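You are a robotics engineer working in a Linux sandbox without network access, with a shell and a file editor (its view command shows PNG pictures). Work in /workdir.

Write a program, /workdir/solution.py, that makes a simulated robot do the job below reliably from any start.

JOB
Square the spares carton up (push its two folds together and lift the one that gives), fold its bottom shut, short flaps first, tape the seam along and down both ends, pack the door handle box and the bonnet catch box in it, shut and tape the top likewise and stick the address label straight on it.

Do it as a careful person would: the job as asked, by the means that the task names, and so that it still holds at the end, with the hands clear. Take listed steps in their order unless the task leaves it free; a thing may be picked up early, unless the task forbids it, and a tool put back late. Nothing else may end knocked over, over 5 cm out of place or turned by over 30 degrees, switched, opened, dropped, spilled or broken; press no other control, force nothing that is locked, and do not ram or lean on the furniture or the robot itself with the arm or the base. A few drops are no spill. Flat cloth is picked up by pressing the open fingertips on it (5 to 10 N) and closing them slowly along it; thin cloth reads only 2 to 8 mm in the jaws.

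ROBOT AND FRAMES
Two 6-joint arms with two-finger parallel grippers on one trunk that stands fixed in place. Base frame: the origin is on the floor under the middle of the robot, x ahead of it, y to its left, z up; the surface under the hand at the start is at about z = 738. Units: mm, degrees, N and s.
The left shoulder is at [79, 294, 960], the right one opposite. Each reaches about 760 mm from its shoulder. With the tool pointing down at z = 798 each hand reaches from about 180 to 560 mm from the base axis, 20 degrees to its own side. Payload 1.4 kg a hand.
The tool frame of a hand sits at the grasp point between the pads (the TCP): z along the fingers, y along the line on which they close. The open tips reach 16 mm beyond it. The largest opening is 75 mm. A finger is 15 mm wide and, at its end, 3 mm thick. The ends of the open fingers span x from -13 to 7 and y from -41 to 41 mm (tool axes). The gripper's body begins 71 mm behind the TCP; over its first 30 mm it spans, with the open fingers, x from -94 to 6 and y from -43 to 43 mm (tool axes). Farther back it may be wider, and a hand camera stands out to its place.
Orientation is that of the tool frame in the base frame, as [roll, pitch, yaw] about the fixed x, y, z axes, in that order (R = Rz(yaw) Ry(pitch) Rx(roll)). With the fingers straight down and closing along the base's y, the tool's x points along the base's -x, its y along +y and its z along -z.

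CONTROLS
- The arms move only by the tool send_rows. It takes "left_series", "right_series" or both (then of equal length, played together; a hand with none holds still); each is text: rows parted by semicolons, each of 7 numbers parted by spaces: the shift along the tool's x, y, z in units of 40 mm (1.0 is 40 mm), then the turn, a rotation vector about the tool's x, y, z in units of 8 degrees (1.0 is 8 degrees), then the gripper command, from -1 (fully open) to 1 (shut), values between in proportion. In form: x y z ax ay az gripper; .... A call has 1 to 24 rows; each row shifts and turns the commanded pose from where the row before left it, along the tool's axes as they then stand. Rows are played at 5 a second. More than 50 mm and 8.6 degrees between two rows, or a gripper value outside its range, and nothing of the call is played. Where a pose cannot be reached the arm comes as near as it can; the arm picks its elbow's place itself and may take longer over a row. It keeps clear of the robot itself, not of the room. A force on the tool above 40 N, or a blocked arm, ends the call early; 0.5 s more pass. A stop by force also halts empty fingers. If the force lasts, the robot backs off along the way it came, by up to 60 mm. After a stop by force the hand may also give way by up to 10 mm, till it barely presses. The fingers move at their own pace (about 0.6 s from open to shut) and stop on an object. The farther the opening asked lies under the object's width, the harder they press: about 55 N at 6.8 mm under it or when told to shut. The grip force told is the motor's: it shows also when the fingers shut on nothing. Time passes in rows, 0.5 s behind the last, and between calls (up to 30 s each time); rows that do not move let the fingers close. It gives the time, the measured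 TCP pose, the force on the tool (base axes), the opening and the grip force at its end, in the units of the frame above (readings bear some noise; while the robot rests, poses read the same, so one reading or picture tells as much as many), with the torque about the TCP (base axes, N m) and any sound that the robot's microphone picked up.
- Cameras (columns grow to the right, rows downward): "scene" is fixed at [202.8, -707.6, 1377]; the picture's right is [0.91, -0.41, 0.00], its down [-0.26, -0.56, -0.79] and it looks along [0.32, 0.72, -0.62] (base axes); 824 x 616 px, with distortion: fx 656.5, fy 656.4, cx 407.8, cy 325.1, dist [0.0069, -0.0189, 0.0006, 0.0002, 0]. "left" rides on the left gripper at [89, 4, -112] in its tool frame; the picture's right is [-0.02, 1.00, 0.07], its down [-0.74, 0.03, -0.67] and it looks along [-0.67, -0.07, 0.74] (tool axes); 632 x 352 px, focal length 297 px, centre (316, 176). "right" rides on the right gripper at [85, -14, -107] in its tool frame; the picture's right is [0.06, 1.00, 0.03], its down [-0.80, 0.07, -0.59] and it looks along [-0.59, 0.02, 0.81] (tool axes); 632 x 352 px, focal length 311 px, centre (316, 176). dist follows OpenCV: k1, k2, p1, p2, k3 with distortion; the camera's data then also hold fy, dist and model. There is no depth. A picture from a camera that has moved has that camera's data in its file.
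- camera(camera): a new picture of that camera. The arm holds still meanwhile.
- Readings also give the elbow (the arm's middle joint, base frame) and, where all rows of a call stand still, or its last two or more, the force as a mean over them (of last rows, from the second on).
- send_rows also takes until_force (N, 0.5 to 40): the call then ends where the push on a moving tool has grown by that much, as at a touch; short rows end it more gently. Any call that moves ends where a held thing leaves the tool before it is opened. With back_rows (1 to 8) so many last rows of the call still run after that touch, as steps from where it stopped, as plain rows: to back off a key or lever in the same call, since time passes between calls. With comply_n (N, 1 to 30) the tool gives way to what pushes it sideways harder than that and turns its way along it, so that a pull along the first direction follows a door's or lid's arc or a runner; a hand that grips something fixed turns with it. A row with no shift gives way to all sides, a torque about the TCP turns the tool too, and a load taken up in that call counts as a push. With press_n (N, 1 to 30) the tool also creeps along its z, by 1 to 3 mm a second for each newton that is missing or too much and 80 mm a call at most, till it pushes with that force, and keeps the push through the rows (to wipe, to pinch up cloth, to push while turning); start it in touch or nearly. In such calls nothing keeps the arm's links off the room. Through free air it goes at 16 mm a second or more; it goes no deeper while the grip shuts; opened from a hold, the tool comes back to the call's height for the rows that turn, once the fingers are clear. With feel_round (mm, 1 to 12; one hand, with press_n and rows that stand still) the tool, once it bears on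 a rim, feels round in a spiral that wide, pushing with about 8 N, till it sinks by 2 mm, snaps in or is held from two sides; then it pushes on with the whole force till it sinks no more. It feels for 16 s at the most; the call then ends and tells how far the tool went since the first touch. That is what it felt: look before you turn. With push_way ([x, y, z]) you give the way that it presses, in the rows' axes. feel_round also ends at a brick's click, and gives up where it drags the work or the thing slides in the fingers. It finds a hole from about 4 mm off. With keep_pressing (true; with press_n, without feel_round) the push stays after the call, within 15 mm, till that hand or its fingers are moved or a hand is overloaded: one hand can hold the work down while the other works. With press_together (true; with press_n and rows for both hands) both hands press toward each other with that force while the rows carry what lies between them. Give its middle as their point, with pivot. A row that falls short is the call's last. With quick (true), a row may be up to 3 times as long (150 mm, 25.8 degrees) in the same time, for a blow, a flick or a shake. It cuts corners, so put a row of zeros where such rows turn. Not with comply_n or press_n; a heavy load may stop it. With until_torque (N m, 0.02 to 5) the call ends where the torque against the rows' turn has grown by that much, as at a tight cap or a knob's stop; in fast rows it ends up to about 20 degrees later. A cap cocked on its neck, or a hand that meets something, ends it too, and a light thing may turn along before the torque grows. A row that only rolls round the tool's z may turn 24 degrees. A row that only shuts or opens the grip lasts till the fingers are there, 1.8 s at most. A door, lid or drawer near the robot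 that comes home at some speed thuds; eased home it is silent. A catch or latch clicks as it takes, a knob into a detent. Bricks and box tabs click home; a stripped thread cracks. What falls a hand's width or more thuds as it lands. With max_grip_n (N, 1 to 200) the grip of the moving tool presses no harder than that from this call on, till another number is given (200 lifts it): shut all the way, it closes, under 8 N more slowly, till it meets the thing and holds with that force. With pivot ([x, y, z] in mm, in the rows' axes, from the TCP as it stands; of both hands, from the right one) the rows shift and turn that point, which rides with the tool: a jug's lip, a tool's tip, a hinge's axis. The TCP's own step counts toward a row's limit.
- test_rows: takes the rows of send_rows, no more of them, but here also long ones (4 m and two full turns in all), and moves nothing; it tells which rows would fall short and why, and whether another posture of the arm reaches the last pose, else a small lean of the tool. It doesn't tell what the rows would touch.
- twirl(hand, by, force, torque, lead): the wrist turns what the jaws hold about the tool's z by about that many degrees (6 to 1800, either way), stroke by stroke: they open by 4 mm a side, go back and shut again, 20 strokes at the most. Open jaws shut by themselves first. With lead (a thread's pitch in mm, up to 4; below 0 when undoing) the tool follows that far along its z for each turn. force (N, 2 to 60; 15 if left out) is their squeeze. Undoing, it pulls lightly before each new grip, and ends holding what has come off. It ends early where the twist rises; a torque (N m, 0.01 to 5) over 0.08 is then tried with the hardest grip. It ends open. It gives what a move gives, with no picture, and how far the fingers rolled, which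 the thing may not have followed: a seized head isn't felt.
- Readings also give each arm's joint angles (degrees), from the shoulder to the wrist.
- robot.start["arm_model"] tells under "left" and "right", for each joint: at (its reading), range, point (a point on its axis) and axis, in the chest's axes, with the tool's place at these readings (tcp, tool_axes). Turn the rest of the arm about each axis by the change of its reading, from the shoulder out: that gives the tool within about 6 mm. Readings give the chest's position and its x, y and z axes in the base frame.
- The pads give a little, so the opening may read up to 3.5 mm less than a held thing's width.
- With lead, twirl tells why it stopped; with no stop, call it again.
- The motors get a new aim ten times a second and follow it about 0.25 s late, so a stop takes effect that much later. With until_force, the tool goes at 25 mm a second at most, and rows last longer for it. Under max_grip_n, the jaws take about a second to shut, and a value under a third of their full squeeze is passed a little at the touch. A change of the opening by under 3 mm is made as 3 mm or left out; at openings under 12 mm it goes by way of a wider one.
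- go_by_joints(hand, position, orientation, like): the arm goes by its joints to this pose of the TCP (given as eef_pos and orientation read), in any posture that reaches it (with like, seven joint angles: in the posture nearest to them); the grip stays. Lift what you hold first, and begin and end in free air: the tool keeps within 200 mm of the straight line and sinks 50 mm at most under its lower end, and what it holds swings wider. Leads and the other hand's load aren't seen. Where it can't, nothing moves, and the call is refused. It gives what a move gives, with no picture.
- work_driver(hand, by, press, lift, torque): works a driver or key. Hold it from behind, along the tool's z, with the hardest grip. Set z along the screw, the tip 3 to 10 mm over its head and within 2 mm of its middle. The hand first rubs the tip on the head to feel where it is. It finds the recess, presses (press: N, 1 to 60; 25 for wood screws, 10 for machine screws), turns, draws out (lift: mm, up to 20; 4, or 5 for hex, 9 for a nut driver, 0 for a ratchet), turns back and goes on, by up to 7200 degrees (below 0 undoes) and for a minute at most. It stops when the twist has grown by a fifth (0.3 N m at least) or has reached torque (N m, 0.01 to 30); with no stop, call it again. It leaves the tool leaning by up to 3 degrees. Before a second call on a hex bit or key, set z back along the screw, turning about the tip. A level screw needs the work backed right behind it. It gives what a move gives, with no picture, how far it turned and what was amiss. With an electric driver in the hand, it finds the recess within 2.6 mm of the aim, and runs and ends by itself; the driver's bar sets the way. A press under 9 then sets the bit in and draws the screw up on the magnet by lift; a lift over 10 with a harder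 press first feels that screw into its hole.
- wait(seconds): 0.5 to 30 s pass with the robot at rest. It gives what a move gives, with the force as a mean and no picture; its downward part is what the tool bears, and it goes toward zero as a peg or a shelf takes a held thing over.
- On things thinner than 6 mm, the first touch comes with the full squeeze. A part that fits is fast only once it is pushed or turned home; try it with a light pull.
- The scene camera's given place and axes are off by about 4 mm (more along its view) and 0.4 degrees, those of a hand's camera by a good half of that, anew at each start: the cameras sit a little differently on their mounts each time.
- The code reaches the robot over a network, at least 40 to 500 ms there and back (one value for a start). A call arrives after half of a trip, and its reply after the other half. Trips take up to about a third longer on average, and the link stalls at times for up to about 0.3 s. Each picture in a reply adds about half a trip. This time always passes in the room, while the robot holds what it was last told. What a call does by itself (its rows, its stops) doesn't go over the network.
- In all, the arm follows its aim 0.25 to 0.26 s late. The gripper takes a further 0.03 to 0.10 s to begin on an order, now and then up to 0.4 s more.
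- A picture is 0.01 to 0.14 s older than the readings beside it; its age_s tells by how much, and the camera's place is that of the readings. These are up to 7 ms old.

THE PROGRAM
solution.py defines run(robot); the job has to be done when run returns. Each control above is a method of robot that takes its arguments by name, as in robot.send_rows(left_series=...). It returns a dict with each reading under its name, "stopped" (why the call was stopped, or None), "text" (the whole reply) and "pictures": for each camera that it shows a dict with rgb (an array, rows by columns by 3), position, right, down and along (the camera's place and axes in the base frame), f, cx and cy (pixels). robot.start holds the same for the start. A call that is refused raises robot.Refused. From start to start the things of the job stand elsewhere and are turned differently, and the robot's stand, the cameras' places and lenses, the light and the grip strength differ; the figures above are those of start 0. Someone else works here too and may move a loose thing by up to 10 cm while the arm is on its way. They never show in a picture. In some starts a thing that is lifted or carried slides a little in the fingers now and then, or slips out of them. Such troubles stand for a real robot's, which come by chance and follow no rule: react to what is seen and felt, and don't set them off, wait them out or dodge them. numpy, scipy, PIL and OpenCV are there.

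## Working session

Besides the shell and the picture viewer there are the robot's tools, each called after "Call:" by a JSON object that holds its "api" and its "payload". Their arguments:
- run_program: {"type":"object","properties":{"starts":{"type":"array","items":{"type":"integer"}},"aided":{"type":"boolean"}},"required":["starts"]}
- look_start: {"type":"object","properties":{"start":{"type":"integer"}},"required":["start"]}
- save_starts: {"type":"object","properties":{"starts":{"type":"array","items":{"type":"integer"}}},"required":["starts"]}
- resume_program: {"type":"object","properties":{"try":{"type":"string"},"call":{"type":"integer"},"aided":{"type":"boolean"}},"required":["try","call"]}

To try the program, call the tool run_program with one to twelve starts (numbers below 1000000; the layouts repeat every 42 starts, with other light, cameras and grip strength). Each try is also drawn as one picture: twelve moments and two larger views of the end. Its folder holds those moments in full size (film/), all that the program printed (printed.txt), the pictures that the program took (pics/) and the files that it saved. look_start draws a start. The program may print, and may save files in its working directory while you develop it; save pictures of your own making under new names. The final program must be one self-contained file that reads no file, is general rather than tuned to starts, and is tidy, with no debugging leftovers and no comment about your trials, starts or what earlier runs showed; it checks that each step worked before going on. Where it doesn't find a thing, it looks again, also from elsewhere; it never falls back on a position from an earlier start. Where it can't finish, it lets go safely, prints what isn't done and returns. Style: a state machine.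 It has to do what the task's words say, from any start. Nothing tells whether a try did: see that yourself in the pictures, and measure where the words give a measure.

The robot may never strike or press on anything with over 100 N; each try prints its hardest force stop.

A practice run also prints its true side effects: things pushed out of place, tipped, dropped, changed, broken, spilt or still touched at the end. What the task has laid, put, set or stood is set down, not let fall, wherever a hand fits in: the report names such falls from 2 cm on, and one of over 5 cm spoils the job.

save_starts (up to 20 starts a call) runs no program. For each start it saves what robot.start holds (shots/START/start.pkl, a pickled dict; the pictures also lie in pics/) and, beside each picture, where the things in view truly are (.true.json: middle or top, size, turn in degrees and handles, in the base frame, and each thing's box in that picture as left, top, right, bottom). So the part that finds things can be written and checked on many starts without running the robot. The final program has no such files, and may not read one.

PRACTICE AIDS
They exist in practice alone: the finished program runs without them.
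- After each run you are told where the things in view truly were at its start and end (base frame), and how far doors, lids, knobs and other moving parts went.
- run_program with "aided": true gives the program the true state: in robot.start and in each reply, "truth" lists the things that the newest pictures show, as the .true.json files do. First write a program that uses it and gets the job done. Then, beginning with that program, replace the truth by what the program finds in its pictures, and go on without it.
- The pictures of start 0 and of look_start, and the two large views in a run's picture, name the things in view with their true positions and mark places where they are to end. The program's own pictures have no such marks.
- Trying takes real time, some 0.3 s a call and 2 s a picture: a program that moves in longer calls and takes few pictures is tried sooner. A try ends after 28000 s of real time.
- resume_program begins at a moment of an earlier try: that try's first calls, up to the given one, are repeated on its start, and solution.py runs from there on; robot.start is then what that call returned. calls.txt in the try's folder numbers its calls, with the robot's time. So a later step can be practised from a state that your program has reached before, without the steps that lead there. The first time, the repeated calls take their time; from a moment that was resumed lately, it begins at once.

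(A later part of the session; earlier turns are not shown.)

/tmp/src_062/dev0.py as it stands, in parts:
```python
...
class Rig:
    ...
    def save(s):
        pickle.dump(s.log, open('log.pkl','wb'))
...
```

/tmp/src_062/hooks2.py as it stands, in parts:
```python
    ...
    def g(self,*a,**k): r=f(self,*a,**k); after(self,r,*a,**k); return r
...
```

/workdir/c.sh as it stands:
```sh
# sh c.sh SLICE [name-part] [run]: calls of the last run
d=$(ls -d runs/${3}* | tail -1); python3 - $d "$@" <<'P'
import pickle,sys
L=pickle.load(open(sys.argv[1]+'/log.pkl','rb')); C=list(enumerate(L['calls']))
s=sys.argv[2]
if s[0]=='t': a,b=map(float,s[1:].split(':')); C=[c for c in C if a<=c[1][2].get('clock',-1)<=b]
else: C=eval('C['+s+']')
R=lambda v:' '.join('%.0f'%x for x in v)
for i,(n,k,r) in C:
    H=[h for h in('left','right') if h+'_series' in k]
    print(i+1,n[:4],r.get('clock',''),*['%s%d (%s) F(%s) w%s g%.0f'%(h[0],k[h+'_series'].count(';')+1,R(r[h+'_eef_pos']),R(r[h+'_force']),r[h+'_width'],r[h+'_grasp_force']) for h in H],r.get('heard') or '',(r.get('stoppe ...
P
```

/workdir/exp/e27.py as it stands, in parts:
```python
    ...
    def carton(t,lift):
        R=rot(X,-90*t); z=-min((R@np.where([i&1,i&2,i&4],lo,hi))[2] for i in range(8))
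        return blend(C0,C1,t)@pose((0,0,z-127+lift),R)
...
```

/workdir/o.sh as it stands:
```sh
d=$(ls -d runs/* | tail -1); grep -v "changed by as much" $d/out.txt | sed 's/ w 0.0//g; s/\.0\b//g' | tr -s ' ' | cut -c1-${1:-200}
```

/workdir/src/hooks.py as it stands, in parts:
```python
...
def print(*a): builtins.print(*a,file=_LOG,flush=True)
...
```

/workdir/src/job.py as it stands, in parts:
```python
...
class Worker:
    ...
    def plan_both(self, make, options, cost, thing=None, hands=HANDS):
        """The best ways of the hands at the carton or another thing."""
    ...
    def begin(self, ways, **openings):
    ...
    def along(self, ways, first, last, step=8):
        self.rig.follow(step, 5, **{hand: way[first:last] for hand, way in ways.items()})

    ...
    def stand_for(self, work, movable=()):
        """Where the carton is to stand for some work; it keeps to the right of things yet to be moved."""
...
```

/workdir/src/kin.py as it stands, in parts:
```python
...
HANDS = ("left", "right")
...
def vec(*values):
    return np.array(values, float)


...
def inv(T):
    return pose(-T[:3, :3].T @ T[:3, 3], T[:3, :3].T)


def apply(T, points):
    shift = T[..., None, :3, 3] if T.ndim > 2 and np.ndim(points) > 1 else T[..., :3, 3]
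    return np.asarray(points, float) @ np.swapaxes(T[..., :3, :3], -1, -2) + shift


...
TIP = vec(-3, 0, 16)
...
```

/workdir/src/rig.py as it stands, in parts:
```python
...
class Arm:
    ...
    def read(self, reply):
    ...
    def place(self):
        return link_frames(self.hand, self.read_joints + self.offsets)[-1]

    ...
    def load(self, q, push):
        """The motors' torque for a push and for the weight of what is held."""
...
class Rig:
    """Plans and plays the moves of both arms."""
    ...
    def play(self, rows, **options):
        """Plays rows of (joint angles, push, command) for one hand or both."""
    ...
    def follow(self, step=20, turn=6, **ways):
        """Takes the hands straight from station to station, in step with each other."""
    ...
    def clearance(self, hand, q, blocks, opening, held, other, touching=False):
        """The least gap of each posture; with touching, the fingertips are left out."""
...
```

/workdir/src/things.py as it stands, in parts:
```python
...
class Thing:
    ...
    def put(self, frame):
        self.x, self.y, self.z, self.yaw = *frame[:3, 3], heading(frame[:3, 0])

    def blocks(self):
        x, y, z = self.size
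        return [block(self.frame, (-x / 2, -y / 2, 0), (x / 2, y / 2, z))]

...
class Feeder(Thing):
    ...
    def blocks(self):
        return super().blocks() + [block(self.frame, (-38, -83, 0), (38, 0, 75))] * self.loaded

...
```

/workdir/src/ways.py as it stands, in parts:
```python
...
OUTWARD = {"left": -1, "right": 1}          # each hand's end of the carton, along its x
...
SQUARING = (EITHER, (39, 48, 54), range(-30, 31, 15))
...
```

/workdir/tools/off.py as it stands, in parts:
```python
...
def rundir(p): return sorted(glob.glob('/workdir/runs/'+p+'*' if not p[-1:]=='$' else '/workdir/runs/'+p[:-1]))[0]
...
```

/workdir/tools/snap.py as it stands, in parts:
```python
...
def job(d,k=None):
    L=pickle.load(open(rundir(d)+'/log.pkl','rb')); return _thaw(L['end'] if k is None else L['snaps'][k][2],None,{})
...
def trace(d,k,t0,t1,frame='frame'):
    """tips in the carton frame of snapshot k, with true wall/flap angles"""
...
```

```bash
cd /workdir && cat src/kin.py | sed -n 1,217p
```

```text
import copy
import itertools
import math
from collections import Counter
from contextlib import contextmanager, suppress
from functools import partial

import cv2
import numpy as np
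from scipy.optimize import minimize
from scipy.sparse import coo_matrix
from scipy.sparse.csgraph import connected_components
from scipy.spatial.transform import Rotation

HANDS = ("left", "right")
X, Y, Z = np.eye(3)


# ---------------------------------------------------------------- geometry

def vec(*values):
    return np.array(values, float)


def cos(degrees):
    return np.cos(np.radians(degrees))


def sin(degrees):
    return np.sin(np.radians(degrees))


def unit(v):
    return np.asarray(v, float) / np.linalg.norm(v, axis=-1, keepdims=True)


def rot(axis, degrees):
    """Rotation matrix about an axis."""
    x, y, z = unit(axis)
    k = np.array([[0, -z, y], [z, 0, -x], [-y, x, 0]])
    a = np.radians(degrees)[..., None, None]
    return np.eye(3) + np.sin(a) * k + (1 - np.cos(a)) * (k @ k)


def from_rotvec(degrees):
    angle = np.linalg.norm(degrees)
    return rot(degrees, angle) if angle > 1e-9 else np.eye(3)


def to_rotvec(R):
    return Rotation.from_matrix(R).as_rotvec(degrees=True)


def pose(p=(0, 0, 0), R=np.eye(3)):
    T = np.zeros(np.broadcast_shapes(np.shape(p)[:-1], R.shape[:-2]) + (4, 4))
    T[..., :3, :3], T[..., :3, 3], T[..., 3, 3] = R, p, 1
    return T


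def level(x, y, z, yaw):
    """A pose that is turned about the vertical alone."""
    return pose(vec(x, y, z), rot(Z, yaw))


def inv(T):
    return pose(-T[:3, :3].T @ T[:3, 3], T[:3, :3].T)


def apply(T, points):
    shift = T[..., None, :3, 3] if T.ndim > 2 and np.ndim(points) > 1 else T[..., :3, 3]
    return np.asarray(points, float) @ np.swapaxes(T[..., :3, :3], -1, -2) + shift


def axes(z, x):
    """The orientation with this z axis whose x axis is nearest to x."""
    z, y = unit(z), unit(np.cross(z, x))
    return np.stack([np.cross(y, z), y, z], -1)


def shifted(T, shift):
    return pose(T[:3, 3] + shift, T[:3, :3])


def blend(A, B, t):
    turn = to_rotvec(A[:3, :3].T @ B[:3, :3])
    return pose(A[:3, 3] + t * (B[:3, 3] - A[:3, 3]), A[:3, :3] @ from_rotvec(t * turn))


def apart(A, B):
    """Distance (mm) and angle (degrees) between two poses."""
    return (np.linalg.norm(A[:3, 3] - B[:3, 3]),
            np.linalg.norm(to_rotvec(A[:3, :3].T @ B[:3, :3])))


def wrap(degrees, period=360):
    return (degrees + period / 2) % period - period / 2


def heading(v):
    return math.degrees(math.atan2(v[1], v[0]))


# ---------------------------------------------------------------- arm kinematics
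# Joints, alike for both arms: base yaw, shoulder, elbow, wrist pitch, wrist yaw, roll.

BASE = {"left": vec(60, 300, 960), "right": vec(60, -300, 960)}
JOINT_AXES = (Z, Y, Y, Y, X, -Z)
JOINT_ZERO = vec(0, 0, 90, 90, 0, 0)
LINKS = (vec(20, 0, 0), vec(0, 0, 264), vec(245, 0, 60), vec(0, 0, -74), vec(0, 0, 0),
         vec(-44, 0, -166.3))
TOOL_DOWN = np.diag([-1.0, 1.0, -1.0])
JOINT_LOW = vec(-145, -88, 22, -88, -88, -118)
JOINT_HIGH = vec(145, 118, 175, 88, 88, 118)
STIFFNESS = vec(80, 80, 80, 10, 10, 10)     # N m per radian
FLEX = vec(0, .07, .05, .3, .3, 0)          # degrees per N m that the readings do not show
PLAY = vec(.08, 0, 0, .25, .2, 0)           # degrees, likewise
LINK_WEIGHTS = vec(0, 13, 9, 4.5, 3.5, 6)
LINK_MIDDLES = ((0, 0, 0), (0, 0, 130), (120, 0, 55), (40, 0, -50), (0, 0, -20), (0, 0, -70))
TIP = vec(-3, 0, 16)


def tip_at(point, R):
    """The tool pose that puts the end of the fingers at a point."""
    return pose(point - R @ TIP, R)


def link_frames(hand, q):
    """The frame of each link at its joint, and last the tool's, for one posture or many."""
    q = np.asarray(q, float) - JOINT_ZERO
    p, R, frames = BASE[hand], np.eye(3), []
    for i, (axis, link) in enumerate(zip(JOINT_AXES, LINKS)):
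        R = R @ rot(axis, q[..., i])
        frames.append(pose(p, R))
        p = p + R @ link
    return frames + [pose(p, R @ TOOL_DOWN)]


def joints_for(hand, T):
    """Elbow-up joint angles of tool poses, and their least distance from a limit."""
    R = T[..., :3, :3] @ TOOL_DOWN
    x, y, z = np.moveaxis(T[..., :3, 3] - R @ LINKS[5] - BASE[hand], -1, 0)
    base = np.arctan2(y, x)
    R = rot(Z, -np.degrees(base)) @ R
    side = np.arcsin(np.clip(-R[..., 1, 2], -1, 1))
    pitch = np.arctan2(R[..., 0, 2], R[..., 2, 2])
    roll = -np.arctan2(R[..., 1, 0], R[..., 1, 1])
    out, up = np.hypot(x, y) - 20 + 74 * np.sin(pitch), z + 74 * np.cos(pitch)
    fore, span = math.hypot(245, 60), np.hypot(out, up)
    bend = np.arccos(np.clip((span ** 2 - 264 ** 2 - fore ** 2) / (2 * 264 * fore), -1, 1))
    shoulder = np.arctan2(out, up) - np.arctan2(fore * np.sin(bend), 264 + fore * np.cos(bend))
    elbow = bend + math.atan2(60, 245)
    q = wrap(np.degrees(np.stack([base, shoulder, elbow, pitch + np.pi - shoulder - elbow,
                                  side, roll], -1)))
    margin = np.minimum(q - JOINT_LOW, JOINT_HIGH - q).min(-1)
    return q, np.min([margin, 264 + fore - 3 - span, (np.hypot(x, y) - 70) / 2], 0)


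def jacobian(hand, q, point):
    """Motion of a point of the tool (m per radian) and its turn, for each joint."""
    frames = link_frames(hand, q)
    turn = np.array([F[:3, :3] @ a for F, a in zip(frames, JOINT_AXES)])
    arm = np.array([point - F[:3, 3] for F in frames[:6]]) / 1000
    return np.hstack([np.cross(turn, arm), turn])


def droop(hand, q, load=0):
    """How far the arm's own weight and a load on the motors bend each joint beyond its reading."""
    frames = link_frames(hand, q)
    middles = np.array([apply(F, middle) for F, middle in zip(frames, LINK_MIDDLES)])
    torque = np.array([LINK_WEIGHTS[i:] @ (middles[i:] - F[:3, 3]) @ np.cross(F[:3, :3] @ axis, Z)
                       for i, (F, axis) in enumerate(zip(frames, JOINT_AXES))]) / 1000 - load
    return FLEX * torque + PLAY * np.tanh(torque / 0.1)


# ---------------------------------------------------------------- clearance
# An arm is a set of balls (x, y, z, radius) on its links; the room is a set of blocks.

LINK_BALLS = {
    1: [(0, 0, 0, 55), (0, 0, 100, 40), (0, 0, 180, 40)],
    2: [(0, 0, 0, 50), (60, 0, 55, 40), (120, 0, 60, 32), (180, 0, 60, 32)],
    3: [(0, 0, 0, 44), (50, 0, -30, 30), (72, 0, -74, 40)],
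    6: [(-44, 0, -166, 42), (-44, 0, -130, 38), (-68, 20, -90, 27), (-68, -20, -90, 27),
        (-20, 20, -90, 27), (-20, -20, -90, 27), (20, 0, -115, 14), (55, 0, -115, 14),
        (92, 0, -118, 24)]}
FINGER_BALLS = np.array([(-82, 2, -54, 13), (-52, 2, -48, 14), (-8, 2, -48, 15), (-28, 2, -30, 13),
                         (-6, 2, -12, 11), (-3, 1, 10, 5)])


def arm_balls(hand, q, opening, held=()):
    """The balls of an arm; the fingertips come last, after those of what it holds."""
    frames = link_frames(hand, q)
    fingers = np.repeat(FINGER_BALLS + vec(0, opening / 2, 0, 0), 2, 0)
    fingers[::2, 1] *= -1
    groups = list(LINK_BALLS.items()) + [(6, np.vstack([np.reshape(held, (-1, 4)), fingers]))]
    centres = np.concatenate([apply(frames[i], np.array(b)[:, :3]) for i, b in groups], -2)
    return centres, np.concatenate([np.array(b)[:, 3] for _, b in groups])


def block(frame, low, high):
    """A block that spans from low to high in a frame."""
    low, high = vec(*low), vec(*high)
    return frame @ pose((low + high) / 2), np.abs(high - low) / 2


def gaps_to_blocks(balls, blocks):
    centres, radii = balls
    gap = np.full(centres.shape[:-1], 999.0)
    for frame, half in blocks:
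        beyond = np.abs((centres - frame[:3, 3]) @ frame[:3, :3]) - half
        gap = np.minimum(gap, np.linalg.norm(np.maximum(beyond, 0), axis=-1)
                         + np.minimum(beyond.max(-1), 0))
    return gap - radii


def gap_between(a, b):
    distance = np.linalg.norm(a[0][..., :, None, :] - b[0][..., None, :, :], axis=-1)
    return (distance - a[1][:, None] - b[1]).min((-1, -2))
```

```bash
cd /workdir && cat > /tmp/a.py <<'E'
exec(open('/workdir/tools/snap.py').read())
np.set_printoptions(precision=1,suppress=True,linewidth=170)
for d,ks in (('064_start33$',(5,8,11,14,17)),('064_start12$',(4,))):
    L=pickle.load(open(rundir(d)+'/log.pkl','rb'))
    st=[(i,c) for i,c in enumerate(L['calls']) if c[2].get('stopped')]
    for (i,(n,kw,r)),k in zip(st,ks):
        J=job(d,k); C=J.carton.frame
        print(d,i,r['clock'],[l for l in r['text'].split('\n') if not l.startswith(('left_','right_','chest','clock','left j','right j','stopped'))])
        for h in HANDS:
            a=J.arms[h]; a.read(L['calls'][i-1][2]); p0=apply(inv(C)@a.place,TIP); a.read(r); print('  ',h,p0,apply(inv(C)@a.place,TIP),(a.place[:3,:3].T@C[:3,:3])[[0,2]].round(2).tolist(), a.read_joints)
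        if k==ks[0]: print([(t['name'],t['centre'],t.get('foot_top_z')) for t in r['truth'] if 'flap' not in t['name'] and 'wall' not in t['name']],C[:3,3])
E
python3 /tmp/a.py; cat runs/064_start33/printed.txt | tail -5; ls runs/064_start33
```

```text
064_start33$ 246 377.4 ['stops so far: 1, the hardest at 40 N']
   left [-203.1   -3.2    4.2] [-149.5  -16.3   24.3] [[-0.42, 0.91, -0.04], [0.72, 0.31, -0.62]] [-60.1  51.8 107.3 -28.9  -2.6  93.4]
   right [205.5   1.9   5.5] [157.4  -7.5   6.9] [[-0.48, -0.87, 0.09], [-0.61, 0.26, -0.75]] [-46.1  64.2  71.3  64.   38.2 -21.1]
calls.txt
film
film.png
log.pkl
out.txt
pics
printed.txt
solution.pyTraceback (most recent call last):
  File "/tmp/a.py", line 11, in <module>
    if k==ks[0]: print([(t['name'],t['centre'],t.get('foot_top_z')) for t in r['truth'] if 'flap' not in t['name'] and 'wall' not in t['name']],C[:3,3])
                                   ~^^^^^^^^^^
KeyError: 'centre'
```

```bash
cd /workdir && sed -i '$d' /tmp/a.py && python3 /tmp/a.py; sh c.sh t408:424 "" 064_start33 | cut -c1-160; python3 - <<'E'
from PIL import Image
im=Image.open('/workdir/runs/064_start33/film.png'); print(im.size); im.resize((im.width*2//3,im.height*2//3)).save('/workdir/v/a.png')
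E
```

```text
064_start33$ 246 377.4 ['stops so far: 1, the hardest at 40 N']
   left [-203.1   -3.2    4.2] [-149.5  -16.3   24.3] [[-0.42, 0.91, -0.04], [0.72, 0.31, -0.62]] [-60.1  51.8 107.3 -28.9  -2.6  93.4]
   right [205.5   1.9   5.5] [157.4  -7.5   6.9] [[-0.48, -0.87, 0.09], [-0.61, 0.26, -0.75]] [-46.1  64.2  71.3  64.   38.2 -21.1]
064_start33$ 278 421.6 ['stops so far: 2, the hardest at 40 N']
   left [-200.7   -2.5    4.3] [-191.     0.     9.2] [[-0.52, 0.85, 0.02], [0.61, 0.4, -0.68]] [-54.6  47.9 117.4 -30.1  -0.8  97.2]
   right [205.    0.7   5.8] [200.3   2.5   7.1] [[-0.26, -0.96, -0.04], [-0.56, 0.19, -0.8]] [-44.2  62.2  71.   63.7  33.3 -31.4]
064_start33$ 310 467.4 ['stops so far: 3, the hardest at 40 N']
   left [-202.3   -1.7    4.7] [-194.7   -1.     6.1] [[-0.53, 0.85, 0.02], [0.6, 0.39, -0.7]] [-54.8  47.7 117.7 -29.2  -0.3  96.8]
   right [203.6  -0.8   5.9] [200.    2.    7.5] [[-0.26, -0.96, -0.04], [-0.57, 0.18, -0.8]] [-44.1  62.6  70.2  64.5  33.4 -31.8]
064_start33$ 340 499.7 ['stops so far: 4, the hardest at 40 N']
   left [-200.5   -2.4    5. ] [-193.1   -0.2    6.8] [[-0.53, 0.85, 0.03], [0.6, 0.4, -0.7]] [-54.9  47.9 117.2 -28.9   0.3  96.6]
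   right [204.4   0.4   6.1] [195.4   1.    6.8] [[-0.26, -0.97, -0.03], [-0.58, 0.18, -0.8]] [-43.7  62.4  71.   64.2  33.6 -31.7]
064_start33$ 372 542.1 ['stops so far: 5, the hardest at 40 N']
   left [-201.3   -2.6    4.9] [-194.1   -1.3    5.9] [[-0.53, 0.85, 0.02], [0.6, 0.39, -0.7]] [-54.4  47.8 117.2 -28.6  -0.9  97.1]
   right [202.2  -0.5   5.6] [195.7   0.5   6.4] [[-0.26, -0.97, -0.03], [-0.58, 0.18, -0.8]] [-43.9  62.5  71.1  64.2  33.5 -31.6]
064_start12$ 202 267.4 ['stops so far: 1, the hardest at 40 N']
   left [-194.9    0.9   49. ] [-193.7    1.7   15.4] [[0.49, -0.87, -0.0], [0.56, 0.32, -0.77]] [-27.7  51.9  93.2   6.6 -30.4 -47.3]
   right [201.9  -0.1  49. ] [202.5   0.2   9.9] [[0.26, -0.96, -0.01], [-0.6, -0.16, -0.78]] [-38.6  48.4 100.2  55.2  31.8 -40.6]
273 wait 408.1  
274 send 408.9 l1 (352 -222 931) F(-0 -0 0) w0.0 g43 r1 (311 -308 946) F(-0 0 -0) w10.1 g0  
275 send 414.5 l24 (393 -107 786) F(1 -0 0) w0.0 g43  
276 send 415.7 l3 (391 -88 790) F(-0 -1 -1) w0.0 g43  
277 send 417.8 r7 (377 -512 802) F(0 -0 -0) w10.1 g0  
278 send 419.8 l7 (389 -86 751) F(-1 1 4) w0.0 g43 r7 (377 -515 759) F(0 -1 2) w9.9 g0  
279 send 421.6 l10 (391 -96 756) F(-0 -1 -0) w0.0 g0 r10 (380 -509 760) F(-0 -0 0) w10.1 g0  stopped in row 7 (left hand): the force on the too
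280 wait 422.6  
281 send 423.4 l1 (391 -96 754) F(-0 0 0) w0.0 g0  
(1280, 1000)
```

View /workdir/v/a.png

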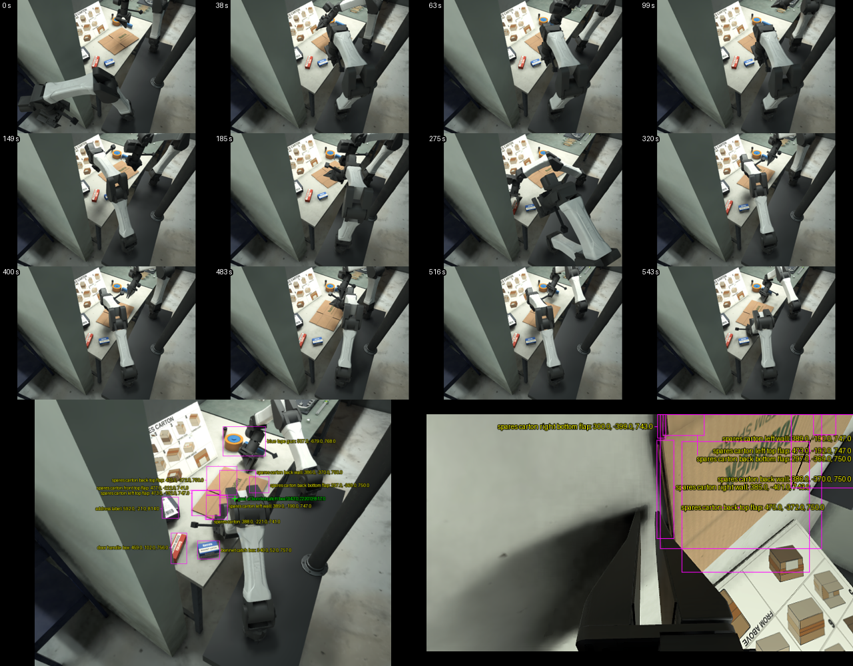

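```bash
cd /workdir && grep -h -o "passed its limit at [0-9]* N" runs/*/calls.txt runs/*/out.txt runs/*/printed.txt | sort | uniq -c; grep -l "passed its limit" runs/*/out.txt runs/*/calls.txt; grep -n "limit" runs/064_start33/calls.txt | head -3 | cut -c1-400; sed -n 279p runs/064_start33/calls.txt | cut -c1-300; python3 - <<'E'
import pickle
L=pickle.load(open('/workdir/runs/064_start33/log.pkl','rb'))
n,kw,r=L['calls'][278]
print(kw['left_series'].replace('; ','\n')); print({k:v for k,v in r.items() if k not in('text','truth')})
L=pickle.load(open('/workdir/runs/064_start12/log.pkl','rb'))
n,kw,r=L['calls'][202]
print(kw['left_series'].replace('; ','\n')); print({k:v for k,v in r.items() if k not in('text','truth') and 'left' in k})
E
```

```text
      7 passed its limit at 40 N
      1 passed its limit at 61 N
runs/023_start13/out.txt
runs/060_start13/out.txt
runs/064_start12/out.txt
runs/064_start33/out.txt
279 421.6 s send_rows
-0.04774 0.06422 0.05891 -0.00066 0.00172 0.00243 1.00000
-0.04776 0.06424 0.05892 -0.00067 0.00170 0.00239 1.00000
-0.04778 0.06425 0.05893 -0.00068 0.00167 0.00236 1.00000
-0.04780 0.06427 0.05893 -0.00069 0.00164 0.00232 1.00000
-0.04782 0.06429 0.05894 -0.00070 0.00161 0.00229 1.00000
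-0.17523 0.24759 0.02548 -0.21577 -0.18160 0.07806 1.00000
-0.15143 0.24468 0.02499 -0.21375 -0.16433 0.07427 1.00000
-0.15146 0.24523 0.02749 -0.21333 -0.16445 0.07742 1.00000
-0.15153 0.24573 0.03004 -0.21289 -0.16479 0.08052 1.00000
-0.15150 0.24617 0.03261 -0.21241 -0.16511 0.08358 1.00000
{'stopped': 'stopped in row 7 (left hand): the force on the tool passed its limit at 40 N (the readings are from after the stop); the commanded pose is now the measured one', 'clock': 421.6, 'left_eef_pos': [391.0, -96.4, 756.4], 'left_orientation': [134.0, -4.6, 29.7], 'left_force': [-0.1, -0.9, -0.4], 'left_moment': [-0.04, -0.02, 0.02], 'left_width': 0.0, 'left_grasp_force': 0.1, 'left_joint angles': [54.7, 47.2, 0.0, 117.2, -30.6, 89.2, -97.2], 'left_elbow': [183.2, 126.0, 1139.1], 'right_eef_pos': [379.6, -508.7, 760.2], 'right_orientation': [143.2, 2.2, 161.6], 'right_force': [-0.3, -0.3, 0.0], 'right_moment': [0.02, 0.0, 0.01], 'right_width': 10.1, 'right_grasp_force': 0.1, 'right_joint angles': [-44.1, 61.5, 0.0, 70.8, 64.0, 56.4, -31.4], 'right_elbow': [241.0, -475.1, 1085.9], "left joints allow a turn about the tool's z of": [20.0, -220.0], "right joints allow a turn about the tool's z of": [150.0, -80.0], 'chest position': [0.1, -0.0, 960.0], 'chest axes': [[1.0, 0.0, 0.0], [0.0, 1.0, 0.0], [0.0, 0.0, 1.0]], 'stops so far': '2, the hardest at 40 N', 'stopped in row 7 (left hand)': 'the force on the tool passed its limit at 40 N (the readings are from after the stop); the commanded pose is now the measured one'}
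-0.00054 0.10848 0.12757 -0.00001 0.00001 -0.00001 1.00000
-0.00051 0.10850 0.12756 -0.00001 0.00001 -0.00001 1.00000
-0.00048 0.10852 0.12754 -0.00001 0.00001 -0.00001 1.00000
-0.00045 0.10853 0.12753 -0.00001 0.00001 -0.00001 1.00000
-0.00043 0.10855 0.12751 -0.00001 0.00001 -0.00001 1.00000
-0.00040 0.10856 0.12749 -0.00001 0.00001 -0.00001 1.00000
0.08356 0.31825 0.10052 -0.28258 0.02114 -0.08779 1.00000
{'left_eef_pos': [443.4, -28.0, 773.5], 'left_orientation': [-138.3, 0.7, -168.4], 'left_force': [-0.2, 0.3, -0.2], 'left_moment': [0.0, -0.03, 0.01], 'left_width': 0.0, 'left_grasp_force': 0.0, 'left_joint angles': [27.7, 51.1, 0.0, 93.0, 6.1, 59.4, 47.4], 'left_elbow': [260.0, 194.9, 1126.1], "left joints allow a turn about the tool's z of": [170.0, -70.0], 'stopped in row 7 (left hand)': 'the force on the tool passed its limit at 40 N (the readings are from after the stop); the commanded pose is now the measured one'}
```

```bash
cd /workdir && grep -B6 -A3 "passed its limit" runs/060_start13/out.txt | cut -c1-200; grep -B3 -A1 "passed its limit" runs/023_start13/out.txt | cut -c1-250; python3 - <<'E'
import pickle
L=pickle.load(open('/workdir/runs/060_start13/log.pkl','rb'))
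for i,(n,kw,r) in enumerate(L['calls']):
    if r.get('stopped'):
        for j in (i-2,i-1,i):
            n,kw,r=L['calls'][j]
            print(n,kw.get('left_series','').replace('; ','\n')); print({k:v for k,v in r.items() if k not in('text','truth') and 'left_' in k})
E
```

```text
[17. 20. 21. 21. 21.] [80. 78. 72. 65. 67. 67. 67. 68. 66. 67. 65. 41. 42. 44. 46. nan 49. 54. 67. 65. 65. 66. 67. 69. 70.] [nan nan nan nan nan]
7 label t1531 cpu50
  see addres #37 (557 207 -100) err [ 0 -2  0] -0.5  0.61
    choose left (1, 30, 20)
    t1552 l [-185  269  -42] lag [1 1 0] w30 
    t1553 l [-185  270  -42] lag [1 0 0] w30 
label: stopped in row 5 (left hand): the force on the tool passed its limit at 40 N (the readings are from after the stop); the commanded pose is now the measured one
8 recover t1556 cpu51
    t1559 l [-185  271  133] lag [ 0 -1  5] w30 
  see carton #40 (414 -101 -43) err [-2 -2  2] -0.4 skew 92/92 rblf 93/90 93/90 93/90 99/90 0.92
   t 135.6 l [403 -22 987] e [0 0 0] F [-1  1  2] r [ 425 -139  981] e [0 0 0] F [1 0 1]
70 t 138.8 C [442.0, -176.0, 861.0] 16.0 89 bbf=10 btf=-14 fbf=41 ftf=18 lbf=88 lw=88 rbf=87
   t 138.8 l [411 -48 980] e [ 2  2 41] F [-3  7 16] r [ 424 -130  962] e [  9 -33  24] F [ -3 -10  16]
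STOP stopped in row 4 (right hand): the force on the tool passed its limit at 61 N (the readings are from after the stop); th
90 t 140.2 C [448.0, -190.0, 864.0] 18.0 90 bbf=3 btf=-6 fbf=90 ftf=9 lbf=90 lw=87 rbf=90
send_rows -0.00440 0.02496 0.15448 0.00312 -0.00121 0.00264 0.20000
-0.00427 0.02491 0.15440 0.00303 -0.00117 0.00256 0.20000
-0.00416 0.02486 0.15433 0.00294 -0.00113 0.00248 0.20000
-0.00404 0.02482 0.15427 0.00286 -0.00110 0.00240 0.20000
{'left_eef_pos': [458.3, 208.4, 814.7], 'left_orientation': [-117.4, 1.6, -83.4], 'left_force': [-1.2, -0.3, 0.7], 'left_moment': [0.01, 0.03, -0.01], 'left_width': 29.9, 'left_grasp_force': 0.1, 'left_joint angles': [15.2, 33.7, 0.0, 154.4, -68.8, 110.0, 99.1], 'left_elbow': [219.8, 256.0, 1180.0]}
send_rows 0.01165 -0.02661 0.02972 0.03441 -0.04471 0.08475 0.20000
{'left_eef_pos': [458.9, 207.8, 815.2], 'left_orientation': [-117.2, 2.4, -83.5], 'left_force': [-2.6, 0.1, 1.7], 'left_moment': [-0.01, -0.03, 0.02], 'left_width': 30.2, 'left_grasp_force': 0.2, 'left_joint angles': [15.5, 33.6, 0.0, 154.3, -68.7, 110.5, 98.4], 'left_elbow': [219.8, 256.0, 1180.0]}
send_rows -0.00773 -0.05997 0.11131 0.00263 -0.00121 0.00243 0.20000
-0.00768 -0.05988 0.11127 0.00256 -0.00117 0.00235 0.20000
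-0.00763 -0.05980 0.11123 0.00250 -0.00113 0.00228 0.20000
-0.00758 -0.05973 0.11120 0.00244 -0.00110 0.00221 0.20000
-0.00753 -0.05966 0.11116 0.00239 -0.00106 0.00215 0.20000
{'left_eef_pos': [459.6, 209.4, 816.3], 'left_orientation': [-117.7, 1.7, -84.3], 'left_force': [-0.4, -0.4, -0.9], 'left_moment': [-0.02, -0.02, -0.01], 'left_width': 29.9, 'left_grasp_force': 0.0, 'left_joint angles': [14.4, 32.9, 0.0, 154.3, -67.9, 108.4, 98.1], 'left_elbow': [218.9, 258.9, 1182.0]}
```

```bash
cd /workdir && cat mk.py; cat tools/sub.py; ls -t exp | head -3; cat exp/$(ls -t exp | head -1)
```

```text
"""python3 mk.py [final] [x=EXP] [r=RUNDIR:SNAP]  builds solution.py"""
import sys,pickle,base64,zlib,glob,os
A=dict((a+'=').split('=')[:2] for a in sys.argv[1:])
src=''.join(open('src/%s.py'%n).read() for n in ('kin','rig','eyes','things','ways','job') if os.path.exists('src/%s.py'%n))
if 'final' not in A:
    res=None
    if 'r' in A:
        d,k,*st=A['r'].split(':'); d=glob.glob('runs/'+d)[0]; L=pickle.load(open(d+'/log.pkl','rb'))
        name,clock,snap=L['snaps'][int(k)]
        if st: snap['at_state']=st[0]
        C=[l.split() for l in open(d+'/calls.txt') if 'camera' not in l]; n=min(C,key=lambda l:abs(float(l[1])-clock))
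        print('resume',d[5:],name,clock,'call',n); res=base64.b64encode(zlib.compress(pickle.dumps(snap)))
    src+=open('src/hooks.py').read()+'_RESUME=%r\n'%res+(open('src/hooks2.py').read() if os.path.exists('src/hooks2.py') else '')+(open('exp/%s.py'%A['x']).read() if 'x' in A else '')
if 'final' not in A: src+='_VERB=%r; _STOP=%r; _MAXREC=%s\n'%('v' in A,A.get('s'),A.get('m',99))
open('solution.py','w').write(src); compile(src,'solution.py','exec')
def sub(f,a,b):
    f='/workdir/src/%s.py'%f if '/' not in f else f
    s=open(f).read(); assert s.count(a)==1,(f,s.count(a),a[:70]); open(f,'w').write(s.replace(a,b))
def between(f,a,b,new):
    f='/workdir/src/%s.py'%f if '/' not in f else f
    s=open(f).read(); assert s.count(a)==1,(f,s.count(a),a[:70]); i=s.index(a); j=s.index(b,i+1) if b else len(s); open(f,'w').write(s[:i]+new+s[j:])
x1.py
e33.py
e32.py
def _main(job):
    job.run()
    arm=job.rig.arms['right']; rs=np.random.RandomState(int(_R.start['left_eef_pos'][0])); out=[]
    while len(out)<30:
        p=rs.uniform((20,-600),(220,-430)); T=level(*p,769,rs.uniform(-180,180))@pose(R=rot(Y,-rs.uniform(0,35))@TOOL_DOWN@rot(Z,rs.choice([0,180]))); rows=[]; c=arm.command
        W=[link_frames('right',vec(-50,-10,100,80,0,0))[-1]]+[shifted(T,Z*z) for z in range(200,-1,-10)]
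        if joints_for('right',np.array(W))[1].min()<5: continue
        for A in W:
            D=inv(c)@A; c=A; rows.append(' '.join('%.4f'%x for x in [*D[:3,3]/40,*to_rotvec(D[:3,:3])/8,0]))
        out.append((T,job.rig.robot.test_rows(right_series=';'.join(rows))['text']))
    pickle.dump(out,open('probe.pkl','wb'))
    T=link_frames('right',vec(20,0,100,60,20,40))[-1]; job.rig.note(job.rig.robot.go_by_joints(hand='right',position=T[:3,3].tolist(),orientation=Rotation.from_matrix(T[:3,:3]).as_euler('xyz',degrees=True).tolist()))
    print(arm.read_joints,_R.last['text'][-200:]); arm.command=T; arm.joints=vec(20,0,100,60,20,40)
    for d in (10,-10):
        job.rig.swing('right',[arm.joints+d,arm.joints]); print(arm.read_joints)
```

```bash
cd /workdir && cat > exp/x2.py <<'E'
def _show(tag=''):
    C=_J.carton.frame; r=_R.last
    print(tag,r['clock'],*['%s%s F%s'%(h[0],apply(inv(C)@_J.arms[h].place,TIP).round(1),(vec(*r[h+'_force'])@C[:3,:3]).round().astype(int)) for h in HANDS])
def _main(job):
    rig=job.rig; carton=job.carton; play=Rig.play
    ways = job.plan_both(partial(squaring_way, carton), SQUARING, lambda hand, side, tilt, twist:
            abs(tilt - (48 if hand == "left" else 39)) + abs(twist + 15 * OUTWARD[hand]) / 5)
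    job.begin(ways, right=10)
    def slow(self,rows,**o):
        for i in range(len(next(iter(rows.values())))):
            play(self,{h:r[i:i+1] for h,r in rows.items()},**o); _show()
    for mode in ('single','fine','fine','leftonly'):
        try:
            job.along(ways,0,1); job.along(ways,1,3,4); _show(mode)
            if mode=='single':
                Rig.play=slow; job.along(ways,3,5,4)
            elif mode=='fine':
                job.along(ways,3,4,2); _show()
                rig.follow(2,5,**{h:[(w[4][0],w[3][1]+t*(w[4][1]-w[3][1])) for t in np.linspace(0,1,17)[1:]] for h,w in ways.items()}); _show()
            else:
                job.along(ways,3,5,4); _show()
        except Trouble as e: _show(str(e)[:70])
        Rig.play=play
        job.along(ways,1,2)
E
python3 mk.py x=x2 r='064_start33':8
```

```text
resume 064_start33 square 408.1 call ['273', '408.1', 's', 'wait']
```

Call:
{"api": "resume_program", "payload": {"try": "064_start33", "call": 273, "aided": true}}

```text
start 33: the program ran to its end; ended at 467 s after 31 calls; force stops 1, the hardest at 40 N; side effects: the hand isn't clear of parcel; picture: runs/065_start33/film.png
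truly, at the start (base frame, mm): spares carton middle [436.0, -344.0, 741.0], turned -112.0 degrees; door handle box middle [466.0, -35.0, 756.0], turned 105.0 degrees; spares carton inside top [394.0, -327.0, 817.0], turned -112.0 degrees; bonnet catch box middle [356.0, -81.0, 757.0], turned -127.0 degrees; address label middle [592.0, -21.0, 814.0], turned -120.0 degrees; spares carton front bottom flap middle [353.0, -311.0, 741.0], turned to 0.0 degrees (shut 90.0, open 0.0); spares carton back bottom flap middle [298.0, -450.0, 750.0], turned to 0.0 degrees (shut 90.0, open 0.0); spares carton left bottom flap middle [368.0, -284.0, 747.0], turned to 0.0 degrees (shut 90.0, open 0.0); spares carton back wall middle [380.0, -483.0, 750.0], turned to 178.0 degrees (shut 90.0, open 0.0); spares carton left wall middle [447.0, -316.0, 747.0], turned to 2.0 degrees (shut 90.0, open 0.0); spares carton left top flap middle [526.0, -347.0, 747.0], turned to 0.0 degrees (shut 90.0, open 0.0); spares carton front top flap middle [518.0, -377.0, 741.0], turned to 0.0 degrees (shut 90.0, open 0.0); spares carton back top flap middle [463.0, -516.0, 750.0], turned to 0.0 degrees (shut 90.0, open 0.0); leaflet middle [728.0, -367.0, 872.0], turned -104.0 degrees; blue tape gun middle [507.0, -679.0, 768.0], turned -11.0 degrees
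truly, at the end (base frame, mm): spares carton middle [384.0, -220.0, 741.0], turned -91.0 degrees; door handle box middle [459.0, 102.0, 756.0], turned 101.0 degrees; bonnet catch box middle [340.0, 52.0, 757.0], turned -139.0 degrees; address label middle [592.0, -21.0, 814.0], turned -120.0 degrees; spares carton left wall middle [385.0, -190.0, 747.0], turned to 2.0 degrees (shut 90.0, open 0.0); spares carton right wall middle [380.0, -400.0, 743.0], turned to 2.0 degrees (shut 90.0, open 0.0); spares carton left top flap middle [470.0, -192.0, 747.0], turned to 0.0 degrees (shut 90.0, open 0.0); spares carton back wall middle [381.0, -370.0, 750.0], turned to 178.0 degrees (shut 90.0, open 0.0); spares carton back top flap middle [469.0, -372.0, 750.0], turned to 0.0 degrees (shut 90.0, open 0.0); spares carton front top flap middle [473.0, -222.0, 741.0], turned to 0.0 degrees (shut 90.0, open 0.0); spares carton back bottom flap middle [292.0, -367.0, 750.0], turned to 0.0 degrees (shut 90.0, open 0.0); blue tape gun middle [507.0, -679.0, 768.0], turned -11.0 degrees; label feeder middle [615.0, -34.0, 776.0], turned -120.0 degrees; leaflet middle [728.0, -367.0, 872.0], turned -104.0 degrees
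truly, parts that move: spares carton front bottom flap turns from 90 (shut) to 0 (open) degrees: 0 at the start, 0 to 0 on the way, 0 at the end; spares carton back bottom flap turns from 90 (shut) to 0 (open) degrees: 0 at the start, 0 to 0 on the way, 0 at the end; spares carton left bottom flap turns from 90 (shut) to 0 (open) degrees: 0 at the start, 0 to 0 on the way, 0 at the end; spares carton back wall turns from 90 (shut) to 0 (open) degrees: 178 at the start, 178 to 178 on the way, 178 at the end; spares carton left wall turns from 90 (shut) to 0 (open) degrees: 2 at the start, 2 to 2 on the way, 2 at the end; spares carton left top flap turns from 90 (shut) to 0 (open) degrees: 0 at the start, 0 to 0 on the way, 0 at the end; spares carton front top flap turns from 90 (shut) to 0 (open) degrees: 0 at the start, 0 to 0 on the way, 0 at the end; spares carton back top flap turns from 90 (shut) to 0 (open) degrees: 0 at the start, 0 to 0 on the way, 0 at the end
```

```bash
cd /workdir && sh o.sh
```

```text
single 421.4 l[-200.3 -2.3 5.3] F[-3 -2 5] r[205.8 1.3 6.6] F[0 1 0]
 422.3 l[-200.4 -1.8 5. ] F[-5 -5 9] r[205.7 1.4 6.7] F[2 0 2]
 423.1 l[-199.1 -3. 5.3] F[-6 -6 7] r[205.1 1.8 7.1] F[3 0 3]
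 423.9 l[-197.2 -2.8 4.9] F[-10 -8 13] r[203.6 1.4 6.8] F[ 2 -1 4]
 424.7 l[-194.2 -2. 4.9] F[-9 -9 12] r[201.9 1.6 7.1] F[ 5 -1 6]
 425.5 l[-191.1 -1.5 5.1] F[-7 -5 8] r[198.1 1.8 7.1] F[4 0 4]
 426.4 l[-177.9 -4.9 6.7] F[-2 0 2] r[188.5 2. 6.6] F[ 1 -1 2]
 427.2 l[-177.2 -5.1 6.7] F[-5 -2 3] r[188.3 2.2 6.9] F[ 3 -1 2]
 428 l[-176.5 -5.9 6.3] F[-6 -1 3] r[188.1 1.9 6.5] F[ 5 -1 3]
 428.9 l[-176.5 -5.7 6.1] F[-8 -2 4] r[188.2 1.8 6.6] F[8 1 4]
 429.7 l[-176.5 -5.1 6.3] F[-8 -2 4] r[187.9 2. 6.9] F[10 1 4]
fine 436.1 l[-200.1 -3.4 5.5] F[-1 0 3] r[202.6 0.4 6.6] F[1 0 5]
 438.7 l[-191.1 -1.4 5.1] F[-6 -5 8] r[197.6 0.9 7. ] F[ 3 -1 3]
 442.7 l[-178. -4. 5.6] F[-9 -1 5] r[187. 1.7 6.6] F[8 0 3]
fine 449.1 l[-200.5 -2.6 5.6] F[1 0 0] r[203.3 1.1 6.6] F[0 0 3]
 451.8 l[-190.4 -1.5 5.3] F[-5 -4 6] r[197.3 1.5 6.9] F[3 0 5]
 455.7 l[-179.9 -3.3 4.7] F[-9 -1 3] r[185.6 1.9 6.6] F[9 0 3]
leftonly 462.5 l[-200.9 -2.5 5.4] F[-1 -1 3] r[204. 1.8 6.7] F[0 0 4]
 465.2 l[-179.7 -5.2 6.3] F[-9 0 3] r[185.4 2.8 7.1] F[ 9 -1 3]
```

```bash
cd /workdir; cat > /tmp/a.py <<'E'
exec(open('/workdir/tools/snap.py').read())
np.set_printoptions(precision=1,suppress=True,linewidth=170)
trace('064_start3$',4,300,350)
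print(); trace('064_start3$',8,421,470)
print(); trace('064_start12$',8,344,372)
print(); trace('064_start1$',7,450,505,'top')
E
python3 /tmp/a.py; grep -A12 "^4 square" runs/064_start3/out.txt | cut -c1-150; grep -B3 -A3 "^7 fold_short" runs/064_start1/out.txt | cut -c1-150;  grep -B3 -A3 "^8 stand_up" runs/064_start12/out.txt | cut -c1-150
```

```text
305.6 l24 [-175    1   32] F[ 1  0 -1]  
306.9 l3 [-196    0   47] F[0 0 0]  
309.2 r8 [199  -1  52] F[-1  0  0]  
311.1 l6 [-200   -3    3] F[-1 -1  3] r6 [204   2   5] F[3 1 2]  
314.1 l11 [-178   -3    8] F[-9 -1  4] r11 [187   2   6] F[9 0 3]  
317.8 l15 [-139    8   48] F[0 0 1] r15 [117 -16  91] F[0 0 0]  
323.4 l24 [-171    0   13] F[0 0 1] r24 [  2  -4 147] F[ 0  1 -1]  
328.9 l24 [-279    0   99] F[0 0 0] r24 [-20  -4 134] F[ 0 -1 -1]  
332.2 l13 [-295    0  116] F[0 0 0] r13 [-77  -4  92] F[ 1 -1  0]  
347.6 l20 [-295    0  116] F[0 1 1] r20 [ 82   0 183] F[-1 -1  0]  
349.7 l7 [-134  -42  264] F[ 0  0 -1]  

421.9 l6 [-198    0   47] F[1 0 0]  
423.8 r6 [203  -2  47] F[-1 -2  0]  
425.7 l6 [-202   -3    4] F[-1  0  3] r6 [205   0   5] F[ 1 -1  4]  
428.6 l11 [-179   -4    6] F[-8  1  3] r11 [186   1   7] F[9 0 3]  
432.4 l15 [-178   -2    7] F[-12   0  -2] r15 [164  -3  78] F[11 -1  3] lw31 
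437.9 l24 [-180   -2    4] F[-1  0  0] r24 [  6  -2 149] F[1 0 2] lw103 
443.5 l24 [-282   -2   99] F[ 0  0 -1] r24 [-20   0 139] F[1 0 2] lw114 
446.8 l13 [-298   -1  115] F[0 0 0] r13 [-72  -4 109] F[ 8 -4 10] lw135 lt11 bt-6 
462.2 l20 [-298   -1  115] F[ 0  0 -1] r20 [ 83   0 184] F[ 1  0 -1] lw92 
464.4 l7 [-143  -41  271] F[1 1 0] lw92 
467.8 r6 [-10 -64 275] F[ 0  0 -1] lw92 

345.3 l1 [-45 -68 275] F[ 0 -1  0] lw92 
347.7 r9 [ 214 -182  323] F[ 0 -1  0] lw92 
353.2 l24 [ -1 -95 228] F[-1 -1 -1] lw92 
355.6 l9 [ -46 -140  182] F[1 0 1] lw92 
357.4 l6 [ -5 -91 159] F[-1  0  0] lw92 
358.4 l2 [ -9 -88 162] F[-1  0 -2] lw92 
359.3 l1 [ -4 -81 183] F[1 1 1] bb-17 lw92 ft4 
364.5 l23 [-84  32 261] F[ 1 -1  8] bb-9 lw97 lt3 ft4 
365.5 l1 [-87  20 229] F[ 1 -1  3] bb-5 lw92 
367.1 l5 [-122    2  260] F[-1 -3 -1] bb-5 lw92 
369.9 l10 [-105 -135  306] F[1 1 0] bb-5 lw88 

451.8 l1 [-72 -46 133] F[ 1 -1  0] r1 [ 43 -84 138] F[-1  0  0] bb-4 lw96 
457.3 l24 [-107  -34   87] F[1 1 1] lw96 bb-4 
460.2 r11 [107 -32  89] F[ 0  0 -1] lw96 bb-4 
462.6 l9 [-119  -34   32] F[1 1 0] r9 [119 -30  37] F[ 0 -1 -1] lw96 bb-4 
463.9 l1 [-119  -33   33] F[ 1 -1  0] r1 [119 -30  37] F[-1 -1  0] lb-15 rb-16 lw89 bb-4 
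464.9 l1 [-116  -33   34] F[1 0 1] lb-3 rb-14 lw89 bb-4 
469.4 l19 [-75 -41  11] F[-6  0  4] lb7 rb-13 lw87 bb-4 
470.4 r1 [124 -30  37] F[1 0 0] lw86 bb-4 
474.8 r19 [ 57 -35  17] F[ 5 -1  4] rb72 lw86 bb-7 
477.7 l11 [-76 -41  -9] F[-4  0 21] r11 [ 71 -39 -53] F[0 0 2] lb-7 rb148 lw87 ft3 bb-7 
495.8 l14 [-81 -37  48] F[1 1 0] r14 [ 82 -36  49] F[1 1 0] rb90 lw87 bb-7 
497.6 l6 [-72 -35 128] F[0 0 0] rb90 bb-7 lw87 
502.0 r11 [ 49 -78 135] F[ 1 -1  0] rb90 bb-7 lw87 
4 square t298 cpu36
  see carton #61 (364 -101 -83) err [-3 -4  0] -0.2 skew 2/2 rblf 0/0 0/0 0/0 0/0 0.98
square: the carton did not stay square
5 recover t357 cpu37
  see carton #64 (365 -101 -83) err [-3 -4  0] -0.0 skew 2/2 rblf 0/0 0/0 0/0 0/0 0.99
  see carton #64 (365 -101 -83) err [-3 -4  0] -0.0 skew 2/2 rblf 0/0 0/0 0/0 0/0 0.99
6 lay_out t374 cpu38
  see carton #67 (365 -101 -83) err [-2 -3  0] 0.1 skew 2/2 rblf 0/0 0/0 0/0 0/0 0.99
  see carton #70 (378 -144 -80) err [-3 -3  0] -0.5 skew 2/2 rblf 0/0 0/0 0/0 0/0 0.98
7 lay_out t410 cpu40
  see carton #73 (377 -144 -80) err [-3 -3  0] -0.4 skew 2/2 rblf 0/0 0/0 0/0 0/0 0.98
8 square t419 cpu40
  see carton #76 (361 -64 -86) err [0 1 0] -0.8 skew 88/92 rblf 9/0 -3/0 3/0 -12/1 0.99
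6 stand_up t407 cpu36
  see carton #72 (382 -114 -82) err [2 2 0] -1.4 skew 95/96 rblf 0/-0 -3/-4 0/0 0/0 0.91
  see carton #72 (378 -110 -83) err [ -2   5 -49] -2.4 skew 93/96 rblf 0/-0 -3/-4 3/0 -3/0 0.23 NOT FOUND
7 fold_short t450 cpu43
  see carton #75 (384 -152 -81) err [2 1 0] -1.2 skew 87/87 rblf 90/90 -6/-7 0/-1 0/0 0.91
fold_short: the short flaps do not stay down
8 recover t509 cpu48
  see carton #64 (378 -215 -109) err [-4  0 -1] -0.7 skew 2/2 rblf 0/-0 0/0 0/0 0/0 0.99
7 square t291 cpu26
  see carton #67 (421 -139 -102) err [-2 -1  0] -0.3 skew 93/92 rblf 0/0 -9/0 -3/0 0/0 0.97
8 stand_up t344 cpu29
  see carton #70 (305 -125 4) err [  1 -14   0] 87.1 skew 86/88 rblf 78/-0 -3/-5 90/0 102/2 TILT 118 0.93
  see carton #70 (309 -105 -87) err [  5   5 -48] -4.5 skew 92/88 rblf -9/-0 12/-5 3/0 66/2 TILT 118 0.97
stand_up: the carton does not stand
```

```bash
cd /workdir && cat > /tmp/a.py <<'E'
exec(open('/workdir/tools/snap.py').read())
np.set_printoptions(precision=0,suppress=True,linewidth=170)
def tr(d,k,t0,t1):
    J=job(d,k); L=pickle.load(open(rundir(d)+'/log.pkl','rb')); C=J.carton.top; a=J.arms['left']
    for n,kw,r in L['calls']:
        if t0<=r.get('clock',0)<=t1 and 'left_series' in kw:
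            a.read(r); T=inv(C)@a.place; w=r['left_width']/2
            print(r['clock'],'w%.1f'%(2*w),*[apply(T,(0,s*w,z)) for s in (1,-1) for z in (16,-50)],a.read_joints,[ (t['now']) for t in r['truth'] if 'left bottom' in t['name']])
tr('064_start1$',7,460,497); print(); tr('064_start1$',9,560,610)
print(); J=job('064_start3$',10); 
L=pickle.load(open(rundir('064_start3$')+'/log.pkl','rb')); t=L['snaps'][10][1]; print(L['snaps'][10][0]); tr('064_start3$',10,t+8,t+50)
J=job('064_start12$',8); L=pickle.load(open(rundir('064_start12$')+'/log.pkl','rb')); g=J.stand_for('short'); J.carton.lying=False; J.carton.put(g); a=J.arms['left']; Q=[]
for n,kw,r in L['calls']:
    if r.get('clock') in (367.1,369.9): a.read(r); Q.append(a.read_joints+a.offsets)
t=np.linspace(0,1,12)[:,None]; print(J.rig.clearance('left',Q[0]+t*(Q[1]-Q[0]),J.carton.blocks(),45,(),None),g[:3,3])
E
python3 /tmp/a.py; grep -n "def blocks" -A22 src/things.py | sed -n '/lying/,+22p' | head -50
```

```text
462.6 w60.0 [-148.  -37.   24.] [-165.  -37.   88.] [-90. -37.  40.] [-107.  -37.  104.] [-37.  25.  81.  63. -14. -50.] [0.0]
463.9 w2.6 [-120.  -36.   33.] [-138.  -36.   97.] [-117.  -36.   34.] [-135.  -36.   97.] [-37.  24.  81.  63. -14. -50.] [-14.8]
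464.9 w35.8 [-134.  -35.   29.] [-152.  -36.   93.] [-99. -36.  39.] [-118.  -36.  103.] [-37.  24.  81.  62. -15. -50.] [-2.7]
469.4 w36.0 [-93. -44.   9.] [-103.  -45.   74.] [-58. -44.  14.] [-67. -45.  79.] [-44.  37.  65.  70.  -8. -56.] [6.6]
477.7 w35.5 [-93. -44. -14.] [-109.  -47.   50.] [-59. -44.  -5.] [-75. -47.  59.] [-43.  31.  81.  55. -10. -56.] [-7.2]
495.8 w35.5 [-98. -40.  43.] [-116.  -41.  107.] [-64. -40.  53.] [-82. -41. 116.] [-41.  30.  69.  67. -13. -54.] [-1.1]

564.9 w59.8 [-192.  -26.   27.] [-210.  -24.   91.] [-135.  -29.   43.] [-152.  -27.  107.] [-36.  24.  80.  64. -15. -48.] [-1.1]
566.3 w2.6 [-166.  -28.   34.] [-184.  -27.   98.] [-164.  -29.   35.] [-181.  -27.   98.] [-36.  24.  81.  64. -15. -48.] [-6.4]
572.8 w35.5 [-181.  -26.   29.] [-199.  -25.   93.] [-147.  -28.   39.] [-165.  -27.  103.] [-36.  24.  81.  63. -15. -48.] [-1.3]
577.3 w35.5 [-102.  -34.    2.] [-119.  -36.   66.] [-68. -36.  11.] [-85. -37.  75.] [-45.  37.  67.  62. -11. -56.] [1.5]
580.1 w35.3 [-125.  -37.  -20.] [-144.  -39.   43.] [-92. -38. -10.] [-110.  -40.   53.] [-43.  31.  83.  52. -12. -55.] [-17.9]
598.2 w35.5 [-144.  -32.   45.] [-162.  -31.  108.] [-110.  -33.   54.] [-128.  -33.  118.] [-40.  30.  70.  68. -14. -52.] [-6.3]
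600.4 w35.5 [-130.  -47.  135.] [-170.  -29.  184.] [-106.  -23.  146.] [-146.   -5.  195.] [-30.  21.  76.  67. -43. -88.] [-6.3]

fold_short
526.9 w60.2 [-149.  -34.   26.] [-167.  -34.   90.] [-91. -34.  43.] [-109.  -34.  106.] [-35.  17.  90.  61. -12. -41.] [0.1]
528.2 w2.7 [-122.  -35.   35.] [-140.  -35.   98.] [-119.  -35.   36.] [-137.  -35.   99.] [-35.  17.  90.  61. -12. -41.] [-15.1]
529.3 w35.6 [-136.  -35.   31.] [-155.  -35.   94.] [-102.  -35.   40.] [-121.  -35.  104.] [-35.  17.  90.  60. -12. -41.] [-2.3]
533.8 w35.6 [-59. -40.  12.] [-76. -42.  76.] [-25. -40.  22.] [-42. -42.  85.] [-45.  27.  80.  58.  -8. -51.] [70.3]
542.3 w35.1 [-83. -40. -52.] [-98. -44.  12.] [-49. -41. -44.] [-64. -44.  20.] [-43.  26.  95.  44.  -7. -49.] [150.4]
560.6 w35.6 [-99. -38.  45.] [-118.  -38.  108.] [-65. -38.  54.] [-83. -38. 118.] [-40.  21.  81.  64. -11. -46.] [90.8]
563.0 w35.6 [-72. -65. 125.] [-115.  -50.  172.] [-52. -38. 135.] [-95. -23. 183.] [-30.  12.  90.  61. -42. -87.] [90.8]
[10.  6. 17. 31. 46. 45. 36. 30. 26. 27. 33. 44.] [378. -70. 734.]
```

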